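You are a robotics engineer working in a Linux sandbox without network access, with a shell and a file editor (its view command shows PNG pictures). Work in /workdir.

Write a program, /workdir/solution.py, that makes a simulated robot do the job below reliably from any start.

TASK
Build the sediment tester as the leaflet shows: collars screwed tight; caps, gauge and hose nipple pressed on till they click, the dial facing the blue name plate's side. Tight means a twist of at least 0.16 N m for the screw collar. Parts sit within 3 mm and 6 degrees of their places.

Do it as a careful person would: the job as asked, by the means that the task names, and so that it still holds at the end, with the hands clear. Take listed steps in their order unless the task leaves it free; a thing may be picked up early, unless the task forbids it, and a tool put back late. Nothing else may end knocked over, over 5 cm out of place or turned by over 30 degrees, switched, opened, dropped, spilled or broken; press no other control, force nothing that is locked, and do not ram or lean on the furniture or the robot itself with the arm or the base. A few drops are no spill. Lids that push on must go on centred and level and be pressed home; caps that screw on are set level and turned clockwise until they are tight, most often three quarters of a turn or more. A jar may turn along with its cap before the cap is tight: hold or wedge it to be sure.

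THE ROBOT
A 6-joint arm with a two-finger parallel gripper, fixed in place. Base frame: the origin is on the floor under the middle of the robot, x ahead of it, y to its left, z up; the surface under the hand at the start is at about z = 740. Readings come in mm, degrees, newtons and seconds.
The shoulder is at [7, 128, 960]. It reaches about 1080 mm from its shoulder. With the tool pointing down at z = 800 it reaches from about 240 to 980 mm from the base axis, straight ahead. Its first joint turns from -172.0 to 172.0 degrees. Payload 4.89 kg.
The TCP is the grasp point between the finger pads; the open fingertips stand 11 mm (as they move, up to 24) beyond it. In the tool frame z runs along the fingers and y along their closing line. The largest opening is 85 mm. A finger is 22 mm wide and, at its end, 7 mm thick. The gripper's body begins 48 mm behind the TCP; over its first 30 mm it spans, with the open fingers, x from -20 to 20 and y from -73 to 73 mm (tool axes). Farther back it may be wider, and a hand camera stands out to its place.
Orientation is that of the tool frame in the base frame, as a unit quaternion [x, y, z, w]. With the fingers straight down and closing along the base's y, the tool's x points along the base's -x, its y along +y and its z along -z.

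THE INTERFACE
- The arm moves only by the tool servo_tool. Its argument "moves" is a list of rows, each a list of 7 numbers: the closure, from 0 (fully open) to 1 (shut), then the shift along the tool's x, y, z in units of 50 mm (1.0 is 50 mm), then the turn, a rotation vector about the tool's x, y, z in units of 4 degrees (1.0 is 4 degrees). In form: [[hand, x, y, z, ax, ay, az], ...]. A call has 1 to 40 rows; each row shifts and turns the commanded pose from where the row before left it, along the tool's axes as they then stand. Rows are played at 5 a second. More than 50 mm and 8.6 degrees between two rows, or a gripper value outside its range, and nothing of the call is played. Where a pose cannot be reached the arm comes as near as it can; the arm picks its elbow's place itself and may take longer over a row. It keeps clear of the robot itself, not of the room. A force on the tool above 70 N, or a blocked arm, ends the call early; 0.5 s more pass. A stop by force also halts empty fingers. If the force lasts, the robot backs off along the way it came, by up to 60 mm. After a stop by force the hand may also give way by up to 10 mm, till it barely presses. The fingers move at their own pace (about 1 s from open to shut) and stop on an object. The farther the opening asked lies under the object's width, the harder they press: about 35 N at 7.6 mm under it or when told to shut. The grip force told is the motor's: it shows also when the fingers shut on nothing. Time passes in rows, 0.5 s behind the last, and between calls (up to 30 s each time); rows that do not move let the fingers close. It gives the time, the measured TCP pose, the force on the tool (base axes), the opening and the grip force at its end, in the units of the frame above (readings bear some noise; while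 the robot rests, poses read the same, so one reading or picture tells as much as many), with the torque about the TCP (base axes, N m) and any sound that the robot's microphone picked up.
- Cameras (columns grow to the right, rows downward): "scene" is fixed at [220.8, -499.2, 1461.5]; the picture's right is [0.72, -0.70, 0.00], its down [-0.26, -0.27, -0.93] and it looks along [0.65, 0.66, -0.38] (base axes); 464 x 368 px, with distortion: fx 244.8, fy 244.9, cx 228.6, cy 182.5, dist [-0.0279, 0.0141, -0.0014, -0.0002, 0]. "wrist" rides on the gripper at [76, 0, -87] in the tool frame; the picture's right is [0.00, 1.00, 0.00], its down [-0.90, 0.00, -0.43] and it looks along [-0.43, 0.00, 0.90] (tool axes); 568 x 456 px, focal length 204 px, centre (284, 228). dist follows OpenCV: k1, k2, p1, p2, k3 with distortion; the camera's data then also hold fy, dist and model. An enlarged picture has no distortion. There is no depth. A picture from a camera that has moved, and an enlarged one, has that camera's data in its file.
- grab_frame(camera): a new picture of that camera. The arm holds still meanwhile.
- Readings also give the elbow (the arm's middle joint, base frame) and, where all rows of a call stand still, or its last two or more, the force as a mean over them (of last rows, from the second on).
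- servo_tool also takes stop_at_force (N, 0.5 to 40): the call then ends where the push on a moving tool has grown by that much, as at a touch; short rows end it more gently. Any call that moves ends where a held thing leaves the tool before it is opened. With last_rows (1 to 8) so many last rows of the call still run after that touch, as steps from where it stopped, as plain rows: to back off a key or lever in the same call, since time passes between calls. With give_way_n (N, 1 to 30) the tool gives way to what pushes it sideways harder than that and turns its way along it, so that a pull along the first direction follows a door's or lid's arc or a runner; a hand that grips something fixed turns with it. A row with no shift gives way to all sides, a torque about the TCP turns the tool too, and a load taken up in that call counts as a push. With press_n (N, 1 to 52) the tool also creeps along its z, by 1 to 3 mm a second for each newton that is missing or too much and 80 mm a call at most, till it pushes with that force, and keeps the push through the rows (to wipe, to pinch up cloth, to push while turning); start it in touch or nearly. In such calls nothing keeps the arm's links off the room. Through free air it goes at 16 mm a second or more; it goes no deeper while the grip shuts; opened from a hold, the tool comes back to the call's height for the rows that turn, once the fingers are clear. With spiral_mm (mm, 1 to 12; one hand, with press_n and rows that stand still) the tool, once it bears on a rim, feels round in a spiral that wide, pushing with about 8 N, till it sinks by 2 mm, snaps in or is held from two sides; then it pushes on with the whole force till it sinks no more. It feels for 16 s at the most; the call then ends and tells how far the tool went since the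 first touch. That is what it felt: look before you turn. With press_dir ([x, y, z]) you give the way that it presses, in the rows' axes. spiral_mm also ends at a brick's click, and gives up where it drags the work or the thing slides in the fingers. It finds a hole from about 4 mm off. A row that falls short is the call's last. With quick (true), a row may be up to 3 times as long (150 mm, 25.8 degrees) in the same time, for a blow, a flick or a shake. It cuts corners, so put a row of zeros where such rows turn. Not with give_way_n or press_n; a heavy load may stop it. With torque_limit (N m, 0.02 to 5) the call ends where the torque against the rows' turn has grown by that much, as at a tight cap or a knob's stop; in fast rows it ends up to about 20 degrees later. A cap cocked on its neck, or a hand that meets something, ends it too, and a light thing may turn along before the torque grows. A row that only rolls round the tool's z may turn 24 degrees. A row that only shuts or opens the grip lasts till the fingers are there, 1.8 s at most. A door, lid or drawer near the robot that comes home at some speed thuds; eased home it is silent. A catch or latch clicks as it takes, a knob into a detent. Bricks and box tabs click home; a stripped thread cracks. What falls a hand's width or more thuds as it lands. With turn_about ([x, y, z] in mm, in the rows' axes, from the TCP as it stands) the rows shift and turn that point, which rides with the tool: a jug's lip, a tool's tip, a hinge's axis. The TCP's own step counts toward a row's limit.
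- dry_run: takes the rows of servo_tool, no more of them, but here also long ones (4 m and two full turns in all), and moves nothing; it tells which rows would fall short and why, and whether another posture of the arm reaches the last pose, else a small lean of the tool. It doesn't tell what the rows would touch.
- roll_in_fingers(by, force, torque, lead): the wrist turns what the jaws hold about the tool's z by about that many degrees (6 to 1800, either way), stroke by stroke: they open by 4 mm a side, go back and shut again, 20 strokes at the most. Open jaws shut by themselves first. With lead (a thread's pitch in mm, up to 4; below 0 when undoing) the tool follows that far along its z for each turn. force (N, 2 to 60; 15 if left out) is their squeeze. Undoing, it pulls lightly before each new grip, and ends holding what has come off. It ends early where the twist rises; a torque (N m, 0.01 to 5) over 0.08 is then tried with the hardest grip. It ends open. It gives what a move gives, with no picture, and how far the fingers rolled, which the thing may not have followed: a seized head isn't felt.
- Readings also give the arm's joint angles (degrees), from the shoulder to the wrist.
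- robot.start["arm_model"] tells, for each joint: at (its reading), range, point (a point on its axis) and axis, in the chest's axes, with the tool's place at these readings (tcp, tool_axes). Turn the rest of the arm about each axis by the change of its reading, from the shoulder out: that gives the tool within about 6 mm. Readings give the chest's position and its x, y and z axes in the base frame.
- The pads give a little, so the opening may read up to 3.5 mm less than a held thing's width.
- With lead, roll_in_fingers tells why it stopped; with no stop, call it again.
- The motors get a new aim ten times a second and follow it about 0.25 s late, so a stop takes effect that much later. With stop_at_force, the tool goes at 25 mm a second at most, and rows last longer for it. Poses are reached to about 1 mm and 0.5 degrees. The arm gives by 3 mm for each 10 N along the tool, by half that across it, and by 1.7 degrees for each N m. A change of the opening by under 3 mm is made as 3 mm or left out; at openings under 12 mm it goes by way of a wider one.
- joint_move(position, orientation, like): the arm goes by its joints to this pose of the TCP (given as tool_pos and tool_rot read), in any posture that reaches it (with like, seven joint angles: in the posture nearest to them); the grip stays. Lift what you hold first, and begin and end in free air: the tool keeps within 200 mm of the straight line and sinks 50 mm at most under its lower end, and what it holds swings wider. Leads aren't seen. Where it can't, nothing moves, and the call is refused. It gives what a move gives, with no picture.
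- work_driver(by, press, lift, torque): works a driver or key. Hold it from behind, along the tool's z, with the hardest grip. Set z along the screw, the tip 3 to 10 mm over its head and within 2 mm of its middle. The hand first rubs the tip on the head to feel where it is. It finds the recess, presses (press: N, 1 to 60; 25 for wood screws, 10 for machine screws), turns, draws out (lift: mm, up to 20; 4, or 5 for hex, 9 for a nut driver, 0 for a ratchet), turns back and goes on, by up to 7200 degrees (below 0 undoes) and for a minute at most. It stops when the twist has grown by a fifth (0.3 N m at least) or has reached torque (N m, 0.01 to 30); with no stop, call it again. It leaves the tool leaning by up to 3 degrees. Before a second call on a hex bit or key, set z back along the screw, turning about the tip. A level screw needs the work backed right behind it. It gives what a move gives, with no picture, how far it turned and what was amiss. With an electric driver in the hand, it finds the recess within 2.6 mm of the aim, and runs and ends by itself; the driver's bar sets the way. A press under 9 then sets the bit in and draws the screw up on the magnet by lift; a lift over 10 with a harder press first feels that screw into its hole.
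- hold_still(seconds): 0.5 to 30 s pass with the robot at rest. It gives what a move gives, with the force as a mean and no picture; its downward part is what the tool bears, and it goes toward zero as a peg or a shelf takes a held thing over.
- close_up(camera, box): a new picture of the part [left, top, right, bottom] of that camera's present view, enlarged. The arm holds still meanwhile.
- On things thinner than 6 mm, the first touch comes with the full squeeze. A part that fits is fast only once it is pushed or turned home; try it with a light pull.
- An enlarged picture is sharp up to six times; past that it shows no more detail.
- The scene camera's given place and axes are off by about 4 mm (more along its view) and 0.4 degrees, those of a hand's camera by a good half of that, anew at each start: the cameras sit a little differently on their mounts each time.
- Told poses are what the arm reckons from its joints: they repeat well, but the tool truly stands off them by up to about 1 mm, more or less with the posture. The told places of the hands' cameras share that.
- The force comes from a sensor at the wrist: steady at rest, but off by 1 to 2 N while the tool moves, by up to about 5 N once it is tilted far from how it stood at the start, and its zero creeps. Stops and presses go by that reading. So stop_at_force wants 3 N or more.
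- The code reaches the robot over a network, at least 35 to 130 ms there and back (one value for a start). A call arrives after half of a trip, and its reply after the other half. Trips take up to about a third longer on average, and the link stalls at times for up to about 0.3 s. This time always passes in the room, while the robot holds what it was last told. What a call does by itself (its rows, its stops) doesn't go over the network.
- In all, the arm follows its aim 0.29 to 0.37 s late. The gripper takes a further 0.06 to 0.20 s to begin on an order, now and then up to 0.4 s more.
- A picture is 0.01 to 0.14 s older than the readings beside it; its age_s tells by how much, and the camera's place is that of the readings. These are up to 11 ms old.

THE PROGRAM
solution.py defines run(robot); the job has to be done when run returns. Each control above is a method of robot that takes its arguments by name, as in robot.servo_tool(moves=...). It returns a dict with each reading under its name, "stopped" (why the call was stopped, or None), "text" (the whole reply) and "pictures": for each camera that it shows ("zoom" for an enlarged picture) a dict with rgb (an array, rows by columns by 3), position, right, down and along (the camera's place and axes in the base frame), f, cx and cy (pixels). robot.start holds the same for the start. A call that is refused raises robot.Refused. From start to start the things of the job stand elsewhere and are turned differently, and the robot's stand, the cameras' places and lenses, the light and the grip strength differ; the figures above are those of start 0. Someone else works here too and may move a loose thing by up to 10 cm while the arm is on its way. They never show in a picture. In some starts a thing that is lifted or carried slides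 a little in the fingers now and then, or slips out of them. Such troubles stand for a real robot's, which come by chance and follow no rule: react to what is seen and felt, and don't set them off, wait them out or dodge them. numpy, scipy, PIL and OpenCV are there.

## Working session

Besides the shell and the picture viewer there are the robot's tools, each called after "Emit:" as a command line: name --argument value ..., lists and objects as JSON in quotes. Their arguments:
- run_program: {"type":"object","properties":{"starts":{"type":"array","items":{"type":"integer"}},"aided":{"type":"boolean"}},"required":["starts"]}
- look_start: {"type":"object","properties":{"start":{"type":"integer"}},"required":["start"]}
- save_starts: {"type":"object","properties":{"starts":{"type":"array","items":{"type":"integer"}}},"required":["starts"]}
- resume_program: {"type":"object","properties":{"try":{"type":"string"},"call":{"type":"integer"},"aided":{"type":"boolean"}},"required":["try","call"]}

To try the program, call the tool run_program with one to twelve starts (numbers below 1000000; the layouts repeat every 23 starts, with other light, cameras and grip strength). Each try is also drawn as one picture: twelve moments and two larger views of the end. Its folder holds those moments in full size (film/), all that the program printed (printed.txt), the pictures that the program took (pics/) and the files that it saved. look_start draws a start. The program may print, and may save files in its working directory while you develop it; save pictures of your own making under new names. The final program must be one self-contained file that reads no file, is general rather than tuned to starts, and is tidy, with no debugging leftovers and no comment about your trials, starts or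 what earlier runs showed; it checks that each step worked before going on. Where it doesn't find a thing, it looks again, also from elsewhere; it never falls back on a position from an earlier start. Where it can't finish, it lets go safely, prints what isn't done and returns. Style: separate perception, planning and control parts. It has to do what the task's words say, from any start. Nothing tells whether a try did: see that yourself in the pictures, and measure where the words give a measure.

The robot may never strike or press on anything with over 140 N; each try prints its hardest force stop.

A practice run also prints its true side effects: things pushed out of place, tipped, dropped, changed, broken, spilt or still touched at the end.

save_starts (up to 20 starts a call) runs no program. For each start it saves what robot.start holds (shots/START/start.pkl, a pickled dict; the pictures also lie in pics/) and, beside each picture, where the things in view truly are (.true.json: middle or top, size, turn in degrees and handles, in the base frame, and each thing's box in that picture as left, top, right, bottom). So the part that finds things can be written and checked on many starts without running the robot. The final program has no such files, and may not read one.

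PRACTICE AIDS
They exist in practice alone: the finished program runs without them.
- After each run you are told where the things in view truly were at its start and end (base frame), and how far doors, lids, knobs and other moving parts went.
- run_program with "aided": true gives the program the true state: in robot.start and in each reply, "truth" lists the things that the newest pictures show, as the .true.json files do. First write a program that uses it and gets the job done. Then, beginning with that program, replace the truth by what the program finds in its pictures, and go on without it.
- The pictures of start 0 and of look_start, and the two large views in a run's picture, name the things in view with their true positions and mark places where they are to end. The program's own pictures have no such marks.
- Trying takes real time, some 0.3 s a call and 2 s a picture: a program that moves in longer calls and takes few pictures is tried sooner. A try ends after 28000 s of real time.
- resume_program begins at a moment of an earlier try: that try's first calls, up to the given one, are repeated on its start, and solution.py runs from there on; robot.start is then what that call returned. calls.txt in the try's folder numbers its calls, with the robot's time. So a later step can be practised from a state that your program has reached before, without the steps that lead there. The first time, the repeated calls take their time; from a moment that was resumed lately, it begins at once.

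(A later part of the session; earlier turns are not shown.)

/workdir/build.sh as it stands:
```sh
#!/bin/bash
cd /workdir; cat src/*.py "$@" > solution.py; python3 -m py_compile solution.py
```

```bash
cd /workdir && cat src/40_plan.py; cat dev/debug.py dev/mk.py dev/lg.sh
```

```text
# =============================================================================
# Planning
# =============================================================================

class Linkage:
    """The arm's shape: a swivel, two long links in one plane and a wrist that is set off from that plane."""

    ROLL_LIMIT, LEAN_LIMIT = 168.0, 62.0

    def __init__(self, start):
        model = start["arm_model"]
        base, shoulder, _, elbow, knuckle, bend, flange = np.array(model["point"], float)
        side, bend_axis = np.array(model["axis"], float)[[1, 5]]
        wrist = bend + bend_axis * ((flange - bend) @ bend_axis)
        self.base = base + start["chest position"]
        self.reach = norm(np.cross(elbow - shoulder, side)) + norm(np.cross(knuckle - elbow, side)) - 9
        self.offset, self.link, self.hand = (bend - base) @ side, norm(wrist - bend), norm(model["tcp"] - wrist)

    def posture(self, tools):
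        """For tool poses: the last joint's roll, the span of the long links, and the middles of the wrist's housings."""
        x, z = tools[..., :3, 0], tools[..., :3, 2]
        wrist = tools[..., :3, 3] - self.hand * z
        dx, dy, _ = np.moveaxis(wrist - self.base, -1, 0)
        swivel = np.arctan2(dy, dx) - np.arcsin(self.offset / np.maximum(np.hypot(dx, dy), self.offset))
        side = np.stack([-np.sin(swivel), np.cos(swivel), 0 * swivel], -1)
        back = unit(np.cross(side, z))
        knuckle = wrist + self.link * back
        forearm_end = knuckle - self.offset * side
        roll = np.degrees(np.arctan2((np.cross(back, x) * z).sum(-1), (back * x).sum(-1)))
        return roll, np.linalg.norm(forearm_end - self.base, axis=-1), np.stack([knuckle, forearm_end], -2)

    def roll(self, tool):
        return float(self.posture(tool)[0])

    def rolled(self, tool, roll):
        """The tool, turned about its z till the last joint has this angle."""
        return tool @ turn(Z, roll - self.roll(tool))

    def within_reach(self, tool):
        """The tool, drawn in toward the base as far as the arm needs."""
        for _ in range(4):
            excess = self.posture(tool)[1] - self.reach
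            if excess > 0:
                tool = shifted(tool, 1.1 * excess * unit(flat(self.base - tool[:3, 3])))
        return tool

    def strain(self, tools):
        """How awkward tool poses are for the arm; infinite where it cannot take them."""
        roll, span, _ = self.posture(tools)
        lean = np.degrees(np.arccos(np.clip(-tools[..., 2, 2], -1, 1)))
        cost = (lean / 28) ** 2 + 0.5 * (roll / self.ROLL_LIMIT) ** 2 + (np.maximum(span - self.reach + 40, 0) / 28) ** 2
        able = (span < self.reach) & (span > 0.3 * self.reach) & (np.abs(roll) < self.ROLL_LIMIT) & (lean < self.LEAN_LIMIT)
        return np.where(able, cost, np.inf)


class Room:
    """What the hand has to keep clear of: the bench, the things on it, and whatever stands beyond them.

    Beyond the ground between the robot and the known things, the hand keeps inside a bowl that widens upward.
    """

    CELL, CELLS, FAR = 6.0, 440, 30.0
    BOWL_SLOPE, BOWL_DEPTH, HOUSING = 0.55, 290.0, 62.0

    def __init__(self, linkage, bench, things, without=None):
        self.linkage, self.bench = linkage, bench
        self.blocks = [block for thing in things if thing is not without for block in thing.blocks]
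        ground = np.zeros((self.CELLS, self.CELLS), np.uint8)
        for thing in things:
            hull = cv2.convexHull(self.cells(np.vstack([carry(thing.pose, thing.kind.model.skin), linkage.base])))
            cv2.fillConvexPoly(ground, hull, 1)
            cv2.polylines(ground, [hull], True, 1, int((30 if thing.kind in FIXTURES or thing.seat else 90) / self.CELL))
        ground = cv2.morphologyEx(ground, cv2.MORPH_CLOSE, cv2.getStructuringElement(cv2.MORPH_ELLIPSE, (21, 21)))
        beyond = np.minimum(cv2.distanceTransform(1 - ground, cv2.DIST_L2, 5), self.CELLS) * self.CELL
        self.bowl = np.minimum(beyond / self.BOWL_SLOPE, self.BOWL_DEPTH) + bench

    def cells(self, points):
        return np.clip(np.round(points[..., :2] / self.CELL) + self.CELLS // 2, 0, self.CELLS - 1).astype(np.int32)

    def gaps(self, points, floor, far):
        """The least distance to a floor or a thing for each set of points (sets by points by 3), up to far."""
        gaps = np.minimum((points[..., 2] - floor).min(1), far)
        low, high = points.min((0, 1)), points.max((0, 1))
        for block in self.blocks:
            middle, size = block.pose[:3, 3], block.extent + far
            if (middle + size > low).all() and (middle - size < high).all():
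                near = np.nonzero((np.abs(points - middle) < size).all(-1))
                np.minimum.at(gaps, near[0], block.distance(points[near]))
        return gaps

    def clearance(self, tools, opening, load=None, spacing=4.0):
        """The least distance to anything for each tool pose; load are the tool-frame points of what is held."""
        tools = np.asarray(tools)
        skin = hand_skin(int(round(opening)), spacing)
        skin = skin if load is None else np.vstack([skin, load])
        points = skin @ tools[:, :3, :3].transpose(0, 2, 1) + tools[:, None, :3, 3]
        cells = self.cells(points)
        housings = self.gaps(self.linkage.posture(tools)[2], self.bench, self.FAR + self.HOUSING) - self.HOUSING
        return np.minimum(self.gaps(points, self.bowl[cells[..., 1], cells[..., 0]], self.FAR), housings)

    def route(self, start, goal, opening, load=None):
        """Poses that lead from start to goal, over whatever lies between."""
        linkage = self.linkage
        rolls = linkage.roll(start), linkage.roll(goal)
        count = int(max(norm(goal[:3, 3] - start[:3, 3]) / 40, abs(rolls[1] - rolls[0]) / 7.5,
                        norm(rotation_between(start, goal)) / 7.5)) + 1
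        polar = np.array([(bearing(p), norm(p[:2]), p[2]) for p in (start[:3, 3] - linkage.base, goal[:3, 3] - linkage.base)])
        line = []
        for share in np.linspace(0, 1, count + 1):
            angle, radius, height = (1 - share, share) @ polar
            tool = with_axis(linkage.base + radius * heading(angle) + height * Z, (1 - share) * start[:3, 2] + share * goal[:3, 2])
            line.append(linkage.rolled(tool, np.interp(share, (0, 1), rolls)))
        ends = self.clearance([start, goal], opening, load, 8.0)
        best, best_slack = None, -np.inf
        for height in np.arange(min(start[2, 3], goal[2, 3]), self.bench + self.BOWL_DEPTH + 80, 20):
            raised = [linkage.within_reach(shifted(pose, max(height - pose[2, 3], 0) * Z)) for pose in line]
            path = [start] + raised + [goal]
            checks = np.array([a + share * (b - a) for a, b in zip(path, path[1:])
                               for share in np.linspace(0, 1, int(norm(b[:3, 3] - a[:3, 3]) / 20) + 2)[1:]])
            wanted = np.full(len(checks), 22.0)
            for end, gap in zip((start, goal), ends):
                turned = np.linalg.norm(checks[:, :3, :3] - end[:3, :3], axis=(1, 2))
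                away = np.linalg.norm(checks[:, :2, 3] - end[:2, 3], axis=1) + 50 * turned
                wanted = np.minimum(wanted, min(gap, 10) - 1 + 0.6 * away)
            slack = (self.clearance(checks, opening, load, 8.0) - wanted).min()
            if slack > best_slack:
                best, best_slack = path, slack
            if slack >= 0:
                break
        return [b for a, b in zip(best, best[1:]) if np.abs(b - a).max() > 1e-3] or [goal]

    def viewpoint(self, tools, near, opening, load=None):
        """Of the tool poses, the one that is free and handiest coming from the pose near; None if there is none."""
        tools = np.array(tools)
        cost = self.linkage.strain(tools) + np.abs(self.linkage.posture(tools)[0] - self.linkage.roll(near)) / 60
        for index in np.argsort(cost):
            if np.isfinite(cost[index]) and self.clearance(tools[[index]], opening, load, 8.0)[0] > 15:
                return tools[index]
        return None


class Holds:
    """The ways to hold a kind of part: its poses in the tool frame, with the widths and costs of these holds."""

    def __init__(self, kind):
        poses, self.widths, costs = [], [], []
        for grip, side, pitch in itertools.product(kind.grips, (1, -1), np.arange(0, 360, 7.5)):
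            axes = with_axis(grip.centre, side * grip.closing, Z) @ turn(Z, pitch) @ turn(X, 90)
            contact = np.linspace(-grip.half, grip.half, 21)[:, None] * (grip.line @ axes[:3, :3])
            for (rank, bite), offset in itertools.product(enumerate(grip.bites), (0, -5, 5)):
                on_pad = (np.abs(contact[:, 0] - offset) < 10) & (contact[:, 2] < bite - 1.5) & (contact[:, 2] > bite - 36)
                overlap = 2 * grip.half * on_pad.mean()
                if overlap >= min(3.0, 1.9 * grip.half):
                    poses.append(inverse(axes @ frame((offset, 0, bite - fingertip(grip.width)))))
                    self.widths.append(grip.width)
                    costs.append(grip.cost + 8 / min(overlap, 20) + 0.1 * rank + 0.15 * abs(offset))
        self.poses, self.costs, self.kind = np.array(poses), np.array(costs), kind
        self.inverses = np.linalg.inv(self.poses)

    def fits_hand(self, index):
        """Whether the part stays off all but the finger pads."""
        skin = carry(self.inverses[index], hand_skin(int(round(self.widths[index])) + 3, 4.0))
        return all(block.distance(skin).min() > 0.3 for block in self.kind.blocks)


holds_of = functools.lru_cache(maxsize=None)(Holds)


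class Places:
    """Poses in which a part may be left, with their costs. It comes down into them from rise mm above.

    seat is the seat that they lie at, if any; final tells whether the part is to stay there.
    """

    def __init__(self, poses, costs, rise, seat=None, final=False):
        self.poses, self.costs, self.rise, self.seat, self.final = np.array(poses), np.array(costs, float), rise, seat, final


class Stop:
    """A tool pose at which a part is taken or left, with the opening to use there and its cost."""

    def __init__(self, tool, opening, cost):
        self.tool, self.opening, self.cost = tool, opening, cost


class Transfer:
    """A plan to move a thing: its pose in the tool frame, the grip's width, and the stops where it is taken and left."""

    def __init__(self, thing, places, held, width, take, leave, cost):
        self.thing, self.places, self.held, self.width = thing, places, held, width
        self.take, self.leave, self.cost = take, leave, cost


STAND_OFF, LIFT, HOVER = 50.0, 25.0, 14.0


def backed(tool, distance=STAND_OFF):
    return tool @ frame((0, 0, -distance))


def stop_costs(linkage, tools, rise):
    """How awkward tool poses are, with the way up from them; a camera below the hand sees badly."""
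    strain = np.maximum(linkage.strain(tools), linkage.strain(tools + frame(rise * Z) - np.eye(4)))
    return strain + 4 * np.maximum(-tools[..., 2, 0], 0)


def best_stop(room, tools, costs, width, rise, ceiling):
    """The cheapest of the tool poses where the open hand can come and go and the shut one can rise."""
    order = [i for i in np.argsort(costs) if costs[i] < ceiling]
    best, tries = None, 6
    for index, rough in zip(order, room.clearance(tools[order], width + 4, spacing=12.0) if order else []):
        tool = tools[index]
        if rough < 0.8 or costs[index] + 3 / min(rough, 10) >= ceiling or not tries:
            continue
        tries -= best is not None
        shut = room.clearance([shifted(tool, up * Z) for up in (0, rise / 3, 2 * rise / 3, rise)], width).min()
        for play in (14, 9, 5) if shut > 0.8 else ():
            gap = min(shut, room.clearance([backed(tool, back) for back in (0, 15, 32, STAND_OFF)], width + play).min())
            cost = costs[index] + 3 / min(gap, 10) + 5 / play if gap > 0.8 else np.inf
            if cost < ceiling:
                best, ceiling = Stop(tool, width + play, cost), cost
            if gap >= min(shut, 10):
                break
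    return best


def plan_leave(room, held, width, places, ceiling=40.0):
    """The cheapest stop at which a part that is held so can be left in one of the places; or None."""
    tools = places.poses @ inverse(held)
    return best_stop(room, tools, stop_costs(room.linkage, tools, places.rise) + places.costs, width, places.rise, ceiling)


def plan_transfer(room, thing, places, ceiling=25.0):
    """The cheapest way to bring a thing into one of the places; or None."""
    holds, linkage = holds_of(thing.kind), room.linkage
    starts = thing.pose @ thing.kind.spins
    steep = -np.cos(np.radians(linkage.LEAN_LIMIT))
    usable = np.nonzero(((starts[:, 2, :3] @ holds.inverses[:, :3, 2].T).min(0) < steep)
                        & ((places.poses[:, 2, :3] @ holds.inverses[:, :3, 2].T).min(0) < steep))[0]
    takes = starts @ holds.inverses[usable, None]
    take_costs = stop_costs(linkage, takes, LIFT)
    leave_costs = (stop_costs(linkage, places.poses @ holds.inverses[usable, None], places.rise) + places.costs).min(1)
    least = 3 / 10 + 5 / 14
    bounds = holds.costs[usable] + take_costs.min(1) + leave_costs + 2 * least
    best, tries = None, 12
    for i in np.argsort(bounds):
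        index, width = usable[i], holds.widths[usable[i]]
        if bounds[i] >= ceiling - 0.3 or not tries:
            break
        left = ceiling - holds.costs[index]
        take = best_stop(room, takes[i], take_costs[i], width, LIFT, left - leave_costs[i] - least)
        if take and holds.fits_hand(index):
            tries -= best is not None
            leave = plan_leave(room, holds.poses[index], width, places, left - take.cost)
            if leave:
                ceiling = holds.costs[index] + take.cost + leave.cost
                best = Transfer(thing, places, holds.poses[index], width, take, leave, ceiling)
    return best


class Planner:
    """Chooses the next move toward filling a seat."""

    def __init__(self, scene, linkage):
        self.scene, self.linkage = scene, linkage

    def room(self, without=None):
        return Room(self.linkage, self.scene.bench, self.scene.things, without)

    @staticmethod
    def seat_places(seat):
        """The seat itself; a gauge may go in somewhat askew, as it is turned true before it is pressed home."""
        pose = shifted(seat.pose, PAD_DROP * (seat.kind is PAD) * Z)
        angles = np.array([0, -10, 10, -20, 20]) if seat.kind is GAUGE else np.arange(0, 360, 15)
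        costs = np.abs(angles) / 10 * (seat.kind is GAUGE)
        return Places([pose @ turn(Z, angle) for angle in angles], costs, seat.fitting.clear + HOVER, seat, True)

    def port_places(self, seat, thing):
        """The port with the gauge facing wrong, in those ways from which it can be taken again and set right."""
        room, final = self.room(thing), self.seat_places(seat)
        poses = [seat.pose @ turn(Z, angle) for angle in range(45, 360, 45)]
        onward = [(pose, plan_transfer(room, Thing(GAUGE, pose), final)) for pose in poses]
        onward = [(pose, transfer.cost) for pose, transfer in onward if transfer]
        return Places(*zip(*onward), final.rise, seat) if onward else None

    def bench_places(self, thing):
        """Free spots of the bench, with the part as upright as it will lie and its head toward the robot."""
        scene, base = self.scene, self.linkage.base
        others = [block for other in scene.things if other is not thing for block in other.blocks]
        spots = np.array([(x, y, scene.bench) for x, y, _ in scene.bare]).reshape(-1, 3)
        gaps = np.min([block.distance(spots + 10 * Z) for block in others], 0)
        costs = (np.linalg.norm(spots - thing.middle, axis=1) / 200 + np.abs(np.linalg.norm(spots - base, axis=1) - 650) / 100
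                 + 150 / np.clip(gaps, 1, 150))
        chosen = []
        for i in np.argsort(costs):
            if len(chosen) < 3 and gaps[i] > 60 and all(norm(spots[i] - spots[j]) > 70 for j in chosen):
                chosen.append(i)
        poses, pose_costs = [], []
        for i, rest, yaw in itertools.product(chosen, thing.kind.rests, range(0, 360, 20)):
            pose = turn(Z, yaw) @ rest
            pose = shifted(pose, spots[i] - flat(carry(pose, thing.kind.model.middle)))
            cost = costs[i] - costs[chosen[0]] + angle_between(pose[:3, 2], Z) / 30 + 2 * pose[:3, 2] @ unit(flat(spots[i] - base))
            poses += list(pose @ thing.kind.spins[::2])
            pose_costs += [cost + 2] * len(thing.kind.spins[::2])
        return Places(poses, pose_costs, LIFT) if poses else None

    def next_transfer(self, seat):
        """A move of a loose part into the seat, or else to where it can be taken better; or None."""
        loose = [thing for thing in self.scene.of(seat.kind) if thing.seat is None]
        loose.sort(key=lambda thing: norm(thing.middle - seat.pose[:3, 3]))
        stages = [lambda thing: self.seat_places(seat), lambda thing: seat.kind is GAUGE and self.port_places(seat, thing),
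                  self.bench_places]
        for stage, thing in itertools.product(stages, loose):
            places = stage(thing)
            transfer = places and plan_transfer(self.room(thing), thing, places)
            if transfer:
                return transfer
        return None


# ---- development hooks ----
import pickle, os, builtins, time, base64, traceback
_log = open('log.txt', 'a')
np.set_printoptions(precision=2, suppress=True, linewidth=170)
def log(*a):
    builtins.print(*a, file=_log); _log.flush()
def print(*a):
    builtins.print('#%d' % _calls[0], *a); log('PRINT', *a)
_KEYS = ('t','tool_pos','tool_rot','wrist_force','wrist_torque','grip_width','finger_force','joint angles','elbow',"joints allow a turn about the tool's z of",'chest position','chest axes','mean force')
_calls = [0]; _views = [0]; _cur = {}
_note = Arm.note
def _n(self, r):
    _note(self, r)
    extra = [l.replace('; the commanded pose is now the measured one', '')[:110] for l in r['text'].split('\n') if l.split(':')[0] not in _KEYS]
    log('   #%d t%.0f' % (_calls[0], r['t']), self.position, 'F', np.round(self.force, 1), 'Tw %.2f' % self.twist, 'w', r['grip_width'], r['finger_force'], *extra)
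    return r
Arm.note = _n
_view = Camera.view
def _v(self, *a, **k):
    v = _view(self, *a, **k); _views[0] += 1; v.id = _views[0]
    os.makedirs('v', exist_ok=True)
    pickle.dump(dict(png=cv2.imencode('.png', v.rgb)[1], pose=v.pose, f=v.f, c=v.centre + .5, tool=v.tool, w=v.opening, error=self.error, call=_calls[0]), open('v/%03d.pkl' % v.id, 'wb'))
    log('   view', v.id)
    return v
Camera.view = _v
class Spy:
    def __init__(s, r): s._r = r; s.start = r.start
    def __getattr__(s, n):
        f = getattr(s._r, n)
        if n in ('Refused',): return f
        def g(**k):
            _calls[0] += 1
            return f(**k)
        return g
def brief(t):
    if t is None: return None
    return '%s %s tilt %.0f dir %.0f' % (t.kind.name, np.round(t.middle, 1), t.tilt, bearing(t.pose[:3, 2] if t.tilt > 5 else t.pose[:3, 0]))
def _rec(view, **k):
    with open('v/%03d.rec' % view.id, 'ab') as f: pickle.dump(k, f)
def _bl(blockers):
    names = {id(k.model): k.name for k in PARTS + FIXTURES + (BOSS, PORT)}
    return [(names[id(m)], p) for m, p in blockers]
_identify = identify
def identify(view, ray, kinds, grounds, neighbours, grey):
    t0 = time.process_time(); t, m = _identify(view, ray, kinds, grounds, neighbours, grey)
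    log('IDENT v%d' % view.id, brief(t), 'merit %.2f' % m, '%.1fs' % (time.process_time() - t0))
    _rec(view, f='identify', ray=ray, kinds=[k.name for k in kinds], grounds=grounds, merit=m, kind=t and t.kind.name, pose=t and t.pose, near=_bl(blockers_of(neighbours)), grey=grey)
    return t, m
_ff = find_fixture
def find_fixture(view, kind, bench):
    t, m = _ff(view, kind, bench); log('FIX v%d' % view.id, kind.name, brief(t), '%.2f' % m); return t, m
_ce = camera_error
def camera_error(views, model, pose):
    e, p, m = _ce(views, model, pose); log('CAL', len(views), e[:3, 3], rotation_between(np.eye(4), e), p[:3, 3], m); return e, p, m
_fs = find_standing
def find_standing(views, thing, blockers, reach, **k):
    p, m = _fs(views, thing, blockers, reach, **k)
    log('STAND v%d' % views[-1].id, thing.kind.name, p[:3, 3], 'd', p[:3, 3] - thing.pose[:3, 3], 'axis', np.degrees(p[:2, 2]).round(1), 'yaw %.1f m %.2f' % (bearing(p[:3, 0]), m))
    for v in views: _rec(v, f='stand', kind=thing.kind.name, guess=thing.pose, pose=p, merit=m, near=_bl(blockers), reach=reach, company=_bl(blockers_of(k.get('company', ()))), views=[w.id for w in views])
    return p, m
_fh = find_in_hand
def find_in_hand(view, kind, held):
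    h, m = _fh(view, kind, held)
    log('HAND v%d' % view.id, kind.name, h[:3, 3], 'd', h[:3, 3] - held[:3, 3], 'rot', (held[:3, :3] @ rotation_between(held, h)).round(1), 'm %.2f' % m)
    _rec(view, f='hand', kind=kind.name, held=held, pose=view.tool @ h, merit=m)
    return h, m
_sight = Surveyor.sight
def _s(self, thing):
    old = thing.pose; _lk.clear()
    try: _sight(self, thing)
    finally:
        log('SIGHT v%d' % _views[0], brief(thing), 'd', thing.pose[:3, 3] - old[:3, 3], 'rot %.1f' % norm(rotation_between(old, thing.pose)), 'm %.2f' % (_lk[0][0] if _lk else -1))
        if _lk: _rec(_lk[0][1], f='sight', kind=thing.kind.name, guess=old, pose=_lk[0][2], merit=_lk[0][0], near=_bl(blockers_of(self.scene.near(thing.middle, [thing]))), grey=self.scene.grey)
Surveyor.sight = _s
_likeness = likeness; _lk = []
def likeness(view, thing, *a):
    m = _likeness(view, thing, *a)
    if not _lk: _lk.append((m, view, thing.pose))
    return m
_nt = Planner.next_transfer
def _t(self, seat):
    t0 = time.process_time(); p = _nt(self, seat)
    d = lambda st: 'lean %.0f roll %.0f open %.0f c %.1f' % (angle_between(st.tool[:3, 2], -Z), self.linkage.roll(st.tool), st.opening, st.cost)
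    log('PLAN %.1fs' % (time.process_time() - t0), *([brief(p.thing), 'seat' if p.places.final else 'port' if p.places.seat else 'park', p.held[:3, 3].round(), p.held[:3, 2].round(1), '|', d(p.take), '|', d(p.leave)] if p else ['NONE']))
    return p
Planner.next_transfer = _t
_lower = Handler.lower
def _l(self, goal, *a):
    ok = _lower(self, goal, *a); log('LOWER', ok, carry(self.arm.pose, self.pilot.held[:3, 3]) - goal[:3, 3], 'F', self.arm.force); return ok
Handler.lower = _l
KINDS = {k.name: k for k in PARTS + FIXTURES + (BOSS, PORT)}
def dump(a, name):
    sc = a.scene; idx = lambda s: a.seats.index(s) if s else None
    pickle.dump(dict(bench=sc.bench, grey=sc.grey, bare=sc.bare.astype(np.float32), things=[(t.kind.name, t.pose, idx(t.seat)) for t in sc.things],
                     sites=[next(iter(s.stack.values())).pose for s in a.seats], error=a.camera.error, mount=a.camera.mount, sightings=a.camera.sightings,
                     aim=a.arm.aim, closure=a.arm.closure, calls=_calls[0], views=_views[0], link=a.pilot.linkage.__dict__, cam=(a.camera.f, a.camera.centre, a.camera.size)), open(name + '.pkl', 'wb'))
_fill = Assembler.fill
def _f(self, seat):
    i = self.seats.index(seat)
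    if seat.tries == 1: dump(self, 's%02d' % i)
    log('SEAT', i, seat.kind.name, 'try', seat.tries, 'call', _calls[0], time.strftime('%H:%M:%S'), 'cpu %.0f' % time.process_time())
    if i >= LAST or seat.tries > TRIES: raise KeyError('stop for development')
    _fill(self, seat)
Assembler.fill = _f
FIRST, LAST, TRIES, STATE = 0, 99, 99, None
_run = run
def run(robot):
    t0 = time.time(); spy = Spy(robot)
    if STATE:
        d = pickle.loads(base64.b64decode(STATE)); _calls[0], _views[0] = d['calls'], d['views']
        Linkage.__init__ = lambda s, start: s.__dict__.update(d['link'])
        def cam(s, robot, arm):
            s.robot, s.arm, s.error, s.mount, s.sightings = robot, arm, d['error'], d['mount'], d['sightings']; s.f, s.centre, s.size = d['cam']
        Camera.__init__ = cam
        if 'tool_pos' not in spy.start: spy.start = spy.hold_still(seconds=.5)
        def prepare(a):
            sc = a.scene; sc.bench, sc.grey, sc.bare = d['bench'], d['grey'], d['bare'].astype(float)
            sc.things = [Thing(KINDS[n], p) for n, p, _ in d['things']]
            a.seats = seats_on(sc.of(MANIFOLD)[0]); a.arm.aim, a.arm.closure = d['aim'], d['closure']
            for s, p in zip(a.seats, d['sites']): next(iter(s.stack.values())).pose = p
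            for t, (_, _, i) in zip(sc.things, d['things']):
                if i is not None: t.seat = a.seats[i]; t.seat.stack[t.kind] = t; t.seat.done = True
        Assembler.prepare = prepare
    try: _run(spy)
    except Exception as e: print(e if 'for development' in str(e) else traceback.format_exc()[-900:])
    print('views', _views[0], 'real %.0f cpu %.0f' % (time.time() - t0, time.process_time()))
"""mk.py [RUN FIRST] [last=N]: builds a dev solution.py, resuming from a saved seat"""
import sys,glob,base64,pickle,subprocess
a=[x for x in sys.argv[1:] if '=' not in x]; o=dict(x.split('=') for x in sys.argv[1:] if '=' in x)
t='LAST=%s\nTRIES=%s\n'%(o.get('last',99),o.get('tries',99))
if a:
    d=glob.glob('/workdir/runs/%s*'%a[0])[0]; raw=open(d+'/s%02d.pkl'%int(a[1]),'rb').read()
    t+='FIRST=%d\nSTATE=%r\n'%(int(a[1]),base64.b64encode(raw)); print('resume',d,'call',pickle.loads(raw)['calls'])
open('/tmp/r.py','w').write(t+(open(o['extra']).read() if 'extra' in o else ''))
subprocess.run(['/workdir/build.sh','dev/debug.py','/tmp/r.py'])
#!/bin/bash
# lg.sh RUN [from call] [to call] [all]: the log, without routine moves unless "all"
f=$(ls -d /workdir/runs/$1* | head -1)/log.txt
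awk -v a=${2:-0} -v b=${3:-99999} -v all=$4 '/^   #/{n=substr($1,2)+0} n>=a&&n<=b{ if (all!="" || $0 !~ /^   / || $0 ~ /stopped|heard|reach/) print }' $f | grep -v '^   view' | sed 's/the force on the tool changed by as much as was asked.*/FORCE/; s/  */ /g; s/\[ /[/g; s/ \]/]/g' | cut -c1-${W:-150}
```

Emit:
run_program --starts '[0]'

```text
start 0: the program ran to its end; ended at 290 s after 150 calls; force stops 0; side effects: none; picture: runs/029_start0/film.png
truly, at the start (base frame, mm): tester manifold middle [603.0, 293.0, 780.0], turned 59.0 degrees; pad support middle [361.0, 628.0, 752.0], turned 85.0 degrees; cotton pad middle [342.0, 446.0, 771.0], turned -43.0 degrees; filter funnel middle [869.0, 109.0, 797.0], turned -44.0 degrees; pad support middle [489.0, 505.0, 758.0], turned -43.0 degrees; cotton pad middle [391.0, 400.0, 771.0], turned -43.0 degrees; filter funnel middle [930.0, 49.0, 797.0], turned -44.0 degrees; pad support middle [584.0, 492.0, 752.0], turned 77.0 degrees; cotton pad middle [441.0, 353.0, 771.0], turned -43.0 degrees; filter funnel middle [991.0, -10.0, 797.0], turned -44.0 degrees; screw collar middle [819.0, 57.0, 774.0], turned -44.0 degrees; dust cap middle [391.0, 499.0, 766.0], turned -43.0 degrees; screw collar middle [880.0, -2.0, 774.0], turned -44.0 degrees; dust cap middle [440.0, 452.0, 766.0], turned -43.0 degrees; screw collar middle [941.0, -62.0, 774.0], turned -44.0 degrees; dust cap middle [490.0, 406.0, 766.0], turned -43.0 degrees
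truly, at the end (base frame, mm): tester manifold middle [603.0, 293.0, 780.0], turned 59.0 degrees; pad support middle [361.0, 628.0, 752.0], turned 85.0 degrees; cotton pad middle [342.0, 446.0, 771.0], turned -43.0 degrees; filter funnel middle [869.0, 109.0, 797.0], turned -44.0 degrees; pad support middle [488.0, 505.0, 758.0], turned -43.0 degrees; cotton pad middle [391.0, 400.0, 771.0], turned -43.0 degrees; filter funnel middle [930.0, 49.0, 797.0], turned -44.0 degrees; pad support middle [604.0, 293.0, 818.0], turned 28.0 degrees; cotton pad middle [441.0, 353.0, 771.0], turned -43.0 degrees; filter funnel middle [991.0, -10.0, 797.0], turned -44.0 degrees; screw collar middle [819.0, 57.0, 774.0], turned -44.0 degrees; dust cap middle [390.0, 499.0, 766.0], turned -43.0 degrees; screw collar middle [880.0, -2.0, 774.0], turned -44.0 degrees; dust cap middle [440.0, 453.0, 766.0], turned -43.0 degrees; screw collar middle [941.0, -62.0, 774.0], turned -44.0 degrees; dust cap middle [490.0, 406.0, 766.0], turned -43.0 degrees
#96 pad support: cannot make out the station
#112 pad support: cannot make out the station
#128 pad support: cannot make out the station
#144 pad support: cannot make out the station
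#150 'stop for development'
#150 views 60 real 417 cpu 78
```

```bash
cd /workdir && dev/lg.sh 029 40 150; cat src/30_search.py | sed -n 215,356p
```

```text
IDENT v33 pad support [583.8 492.8 752.3] tilt 45 dir 56 merit 0.62 2.1s
IDENT v35 screw collar [941.6 -60.9 774.3] tilt 0 dir -0 merit 0.66 0.7s
IDENT v36 filter funnel [869.9 109.5 797.8] tilt 0 dir 0 merit 0.76 1.3s
IDENT v37 filter funnel [930.9 50.1 797.8] tilt 0 dir 0 merit 0.76 1.3s
IDENT v38 filter funnel [992. -9.3 797.9] tilt 0 dir -0 merit 0.73 0.6s
IDENT v39 screw collar [819.6 57.8 774.4] tilt 0 dir -0 merit 0.65 0.8s
IDENT v40 screw collar [880.5 -1.5 774.4] tilt 0 dir -0 merit 0.64 0.8s
IDENT v41 vacuum gauge [744.8 -52.7 749.1] tilt 89 dir 113 merit 0.53 2.0s
IDENT v42 hose nipple [741.7 54.8 749.3] tilt 90 dir -150 merit 0.46 4.6s
IDENT v43 vacuum gauge [744.7 -53.2 749.1] tilt 92 dir 113 merit 0.51 2.1s
IDENT v44 hose nipple [741.6 54.5 749.2] tilt 89 dir -151 merit 0.56 2.2s
SEAT 0 pad support try 1 call 64 07:36:21 cpu 70
PLAN 0.8s pad support [583.9 492.6 752.9] tilt 45 dir 56 seat [1. -0. 26.] [-0.3 0. -1.] | lean 30 roll -18 open 52 c 1.8 | lean 15 roll 2 open 52 c 3
SIGHT v45 pad support [583.7 492.5 752.7] tilt 45 dir 56 d [-0.21 -0.11 -0.18] rot 0.5 m 0.86
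STAND v46 station [603.28 293.41 820.4] d [-3.2 0.03 0.4] axis [0. 0.] yaw 58.8 m 0.64
HAND v47 pad support [0.74 0.17 27.03] d [-0.17 0.28 0.46] rot [0.1 -0.3 -0.1] m 0.83
STAND v47 station [603.24 293.36 820.7] d [-0.05 -0.05 0.29] axis [0.1 0.1] yaw 58.8 m 0.54
 #83 t157 [598.3 291.4 847.1] F [-0.7 0.9 1.5] Tw 0.02 w 36.9 34.4 stopped in row 16: FORCE
LOWER True [0.54 -0.19 0.19] F [-0.7 0.9 1.5]
STAND v48 pad support [604.12 293.45 820.85] d [-0.14 0.27 0.07] axis [-0.5 -0.2] yaw 103.8 m 0.68
SEAT 1 pad support try 1 call 86 07:37:15 cpu 72
PLAN 1.1s pad support [490. 506.8 759.1] tilt 0 dir -0 seat [0. -0. 27.] [-0. 0. -1.] | lean 0 roll -7 open 52 c 1.0 | lean 0 roll -5 open 52 c 1.1
SIGHT v49 pad support [489.4 506.1 759.4] tilt 0 dir -0 d [-0.62 -0.74 0.28] rot 0.1 m 0.98
STAND v50 station [556.71 216.27 820.31] d [-3.19 -0.1 0.31] axis [-0. 0.] yaw 58.8 m 0.64
HAND v51 pad support [-0.36 0.22 26.71] d [0.07 0.81 0.42] rot [0.1 -0.4 0.] m 0.83
STAND v51 station [556.61 216.21 820.58] d [-0.1 -0.06 0.27] axis [-0. 0.1] yaw 58.8 m 0.00
PRINT pad support: cannot make out the station
 #100 t190 [489.1 506.5 787.5] F [0.4 0.5 1.] Tw -0.00 w 38.1 34.6 stopped in row 24: FORCE
SEAT 1 pad support try 2 call 102 07:37:56 cpu 73
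PLAN 0.7s pad support [489. 506.5 759.] tilt 0 dir 0 seat [0. -0. 27.] [-0. 0. -1.] | lean 0 roll -7 open 52 c 1.1 | lean 0 roll -5 open 52 c 1.0
SIGHT v52 pad support [488.7 506.2 759.4] tilt 0 dir 0 d [-0.28 -0.24 0.39] rot 0.1 m 0.96
STAND v53 station [556.59 216.44 820.22] d [-0.12 0.17 -0.09] axis [-0. 0.1] yaw 58.8 m 0.64
HAND v54 pad support [-0.3 0.23 27.15] d [-0.15 0.37 0.43] rot [-0.2 -0.7 -0.] m 0.80
STAND v54 station [556.68 216.29 820.39] d [0.09 -0.15 0.17] axis [-0. 0.1] yaw 58.8 m 0.00
PRINT pad support: cannot make out the station
SEAT 1 pad support try 3 call 118 07:38:43 cpu 75
PLAN 1.0s pad support [488.8 506.4 759.2] tilt 0 dir -0 seat [0. -0. 27.] [-0. 0. -1.] | lean 0 roll -7 open 52 c 1.0 | lean 0 roll -5 open 52 c 1.0
SIGHT v55 pad support [488.6 506.2 759.4] tilt 0 dir -0 d [-0.2 -0.16 0.2] rot 0.1 m 0.93
STAND v56 station [556.58 216.23 820.24] d [-0.01 -0.22 0.02] axis [-0. 0.1] yaw 58.8 m 0.65
HAND v57 pad support [-0.66 0.21 27.49] d [-0.3 0.15 0.63] rot [0.2 -0.5 0.] m 0.83
STAND v57 station [556.74 216.16 820.5] d [0.16 -0.07 0.26] axis [-0. 0.2] yaw 58.8 m 0.00
PRINT pad support: cannot make out the station
 #132 t254 [487.9 505.7 788.3] F [-0.3 0. -0.1] Tw -0.01 w 38.1 34.7 stopped in row 24: FORCE
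SEAT 1 pad support try 4 call 134 07:39:31 cpu 77
PLAN 0.9s pad support [488.3 506.4 759.] tilt 0 dir -1 seat [0. -0. 27.] [-0. 0. -1.] | lean 0 roll 9 open 52 c 1.1 | lean 0 roll -5 open 52 c 1.0
SIGHT v58 pad support [488.4 506.3 759.4] tilt 0 dir -1 d [0.01 -0.05 0.44] rot 0.1 m 0.72
STAND v59 station [556.63 216.39 820.28] d [0.05 0.16 0.04] axis [-0. 0.1] yaw 58.8 m 0.64
HAND v60 pad support [-0.68 0.24 27.56] d [-0.18 -0.2 0.51] rot [0. -0.3 0.] m 0.78
STAND v60 station [556.71 216.13 820.55] d [0.08 -0.25 0.28] axis [-0. 0.1] yaw 58.8 m 0.00
PRINT pad support: cannot make out the station
 #148 t286 [488.1 505.7 788.6] F [0.4 0.4 1.2] Tw -0.01 w 37.2 34.9 stopped in row 24: FORCE
SEAT 1 pad support try 5 call 150 07:40:17 cpu 78
PRINT 'stop for development'
PRINT views 60 real 417 cpu 78
    return [(thing.kind.model, thing.pose) for thing in things]


def fit_part(views, kind, pose, spread, blockers=(), axes=None, swing=24):
    """A part's pose from a good guess. A gauge's round body leaves open where its stem points, so that is tried out."""
    pose = fit_model(views, kind.model, pose, spread, axes, blockers, reach=3, pivot=kind.model.middle).pose
    if kind is GAUGE:
        swung = [pose @ DIAL @ turn(Z, angle) @ inverse(DIAL) for angle in range(-swing, swing + 1, 2)]
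        pose = max(swung, key=lambda guess: edge_merit(views[0], STEM, guess))
        pose = fit_model(views, kind.model, pose, spread, axes, blockers, pivot=kind.model.middle).pose
    return pose


def refit(views, kind, pose, neighbours, reach, swing=24):
    """The pose of a resting part that has been found to within reach."""
    blockers = blockers_of(neighbours)
    pose = slide_to_edges(views[0], kind.model, pose, reach, blockers, Z, steps=9)[0]
    return fit_part(views, kind, pose, resting_spread(kind, pose), blockers, swing=swing)


def find_standing(views, thing, blockers, reach, sway=0.5, company=()):
    """The pose of a thing that stands in the tester, and how well the first view bears it out.

    company are the things that it stands on or that lie on it; they help to find it.
    """
    model, to_thing = thing.kind.model, inverse(thing.pose)
    whole = model if not company else Model(
        model.solids + [solid.moved(to_thing @ other.pose) for other in company for solid in other.kind.model.solids],
        dots=model.dots)
    spread, pivot = np.array([3, 3, max(0.5, sway / 3), sway, sway, 0.01 if thing.kind.is_round else 10]), thing.kind.top * Z
    fits = [fit_model(views, whole, pose, spread, blockers=blockers, reach=1.5, pivot=pivot)
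            for pose in (thing.pose, slide_to_edges(views[0], whole, thing.pose, reach, blockers, Z)[0])]
    merits = [edge_merit(views[0], whole, fit.pose, blockers) + 0.005 * fit.dots / len(views) for fit in fits]
    pose = fits[int(merits[1] > merits[0] + 0.02)].pose
    if company:
        blockers = list(blockers) + blockers_of(company)
        pose = fit_model(views, model, pose, spread * (0.1, 0.1, 1, 1, 1, 1), blockers=blockers, reach=0.5, pivot=pivot).pose
    return pose, max(merits)


HELD_FIT, SLID_FIT = np.array([1.5, 1, 0.8, 1, 3, 1.5]), np.array([3, 1, 3, 1.5, 6, 2])


def find_in_hand(view, kind, held):
    """A held part's pose in the tool frame, about where it was or slid and swung between the pads; with its merit."""
    tool, model = view.tool, kind.model
    best = fit_part([view], kind, tool @ held, HELD_FIT, axes=tool)
    best_merit = edge_merit(view, model, best) + 0.04
    pads = frame(15 * Z)
    swung = [tool @ pads @ turn(Y, pitch) @ inverse(pads) @ held for pitch in range(-24, 25, 8)]
    guesses = [slide_to_edges(view, model, pose, 10, normal=tool[:3, 1]) for pose in swung]
    for pose, _ in sorted(guesses, key=lambda guess: -guess[1])[:3]:
        pose = fit_part([view], kind, pose, SLID_FIT, axes=tool)
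        merit = edge_merit(view, model, pose)
        if merit > best_merit:
            best, best_merit = pose, merit
    return inverse(tool) @ best, best_merit


def has_room(thing, neighbours):
    """Whether a part can lie there beside its neighbours; an upright one may have its stem in a board."""
    core = carry(thing.pose, 0.3 * thing.kind.model.middle + 0.7 * thing.kind.model.skin[::3])
    solid = [other for other in neighbours
             if other.kind not in BOARDS or thing.tilt > 5 or thing.pose[2, 3] < other.top[2] - 3]
    return all(block.distance(core).min() > -1 for other in solid for block in other.blocks)


def likeness(view, thing, neighbours, grey):
    """How well a picture bears out a part: by its edges, its colour, the dots on it and the lack of stray edges round it."""
    inside = silhouette(view, [thing])
    if not inside.any() or not has_room(thing, neighbours):
        return 0.0
    if colour_masks(view.smooth[inside], grey)[thing.kind.colour].mean() < 0.4:
        return 0.0
    if thing.kind is GAUGE:
        dial_shows = carry(inverse(thing.pose), view.eye)[1] < 0
        face = view.sample(view.project(carry(thing.pose, GAUGE_FACE * (1, 1 if dial_shows else -1, 1))))
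        if dial_shows != (np.median(face) > 0.8 * grey.mean()):
            return 0.0
    around = silhouette(view, [thing], 10) & ~silhouette(view, [thing], 3) & ~view.covered
    for other in neighbours:
        explained = silhouette(view, [other], 3)
        if other.kind in BOARDS:
            explained &= ~board_top(view, other)
        around &= ~explained
    slope = np.sqrt(sum(g[around] ** 2 for g in view.slopes(1.8)).mean(1))
    merit = edge_merit(view, thing.kind.model, thing.pose, blockers_of(neighbours)) - 0.6 * (slope > 5).sum() / max(len(slope), 100)
    dots = find_dots(view, view.scale(thing.middle))
    dots = dots[inside[dots[:, 1].astype(int), dots[:, 0].astype(int)]]
    on_rings = (np.abs(match_dots(view, thing.kind.model, thing.pose, dots)[2]) < 0.4 * view.scale(thing.middle)).sum()
    if thing.kind is SUPPORT:
        return merit + 0.005 * on_rings - 0.004 * max(len(dots) - on_rings - 12, 0) - 0.12 * (thing.tilt > 70)
    return merit - 0.004 * max(len(dots) - 30, 0)


def identify(view, ray, kinds, grounds, neighbours, grey):
    """The part that best explains the picture near a ray (eye, direction), with the merit of the match."""
    eye, way = ray
    best, best_merit = None, 0.0
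    for kind, (ground, on_board) in itertools.product(kinds, grounds):
        for poses in resting_poses(kind, ground, on_board):
            guesses = []
            for pose in poses:
                middle = carry(pose, kind.model.middle)
                pose = shifted(pose, eye + way * (middle[2] - eye[2]) / way[2] - middle)
                guesses.append(slide_to_edges(view, kind.model, pose, 14 if kind.colour in HUES else 27, normal=Z))
            for pose, _ in sorted(guesses, key=lambda guess: -guess[1])[:1 if kind is GAUGE else 3]:
                thing = Thing(kind, refit([view], kind, pose, neighbours, 3.5, swing=180))
                merit = likeness(view, thing, neighbours, grey)
                if merit > best_merit:
                    best, best_merit = thing, merit
    return best, best_merit


class Scene:
    """What is known of the bench: its height, its colour, the things on it and points where it is bare."""

    def __init__(self):
        self.bench, self.grey, self.things, self.bare = BENCH_HEIGHT, None, [], np.zeros((0, 3))

    def of(self, *kinds):
        return [thing for thing in self.things if thing.kind in kinds]

    def missing(self, kinds=PARTS):
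        return [kind for kind in kinds if len(self.of(kind)) < kind.count]

    def near(self, point, without=()):
        """The things that may hide, or show beside, something at a point."""
        return [thing for thing in self.things
                if thing not in without and min(block.distance(point) for block in thing.blocks) < 70]

    def grounds(self, eye, way):
        """The tops that a part on a ray may lie on, as (height, whether it is a board's)."""
        tops, open_bench = [], True
        for fixture in self.of(*FIXTURES):
            plate = fixture.blocks[0]
            height = plate.pose[2, 3] + plate.half[2]
            over, under = (np.max(np.abs(carry(plate.to_local, eye + way * (z - eye[2]) / way[2])[:2]) - plate.half[:2])
                           for z in (height + 10, self.bench + 10))
            tops += [(height, fixture.kind is not MANIFOLD)] * bool(over < 12)
            open_bench &= under > -15
        return tops + [(self.bench, False)] * bool(open_bench or not tops)
```

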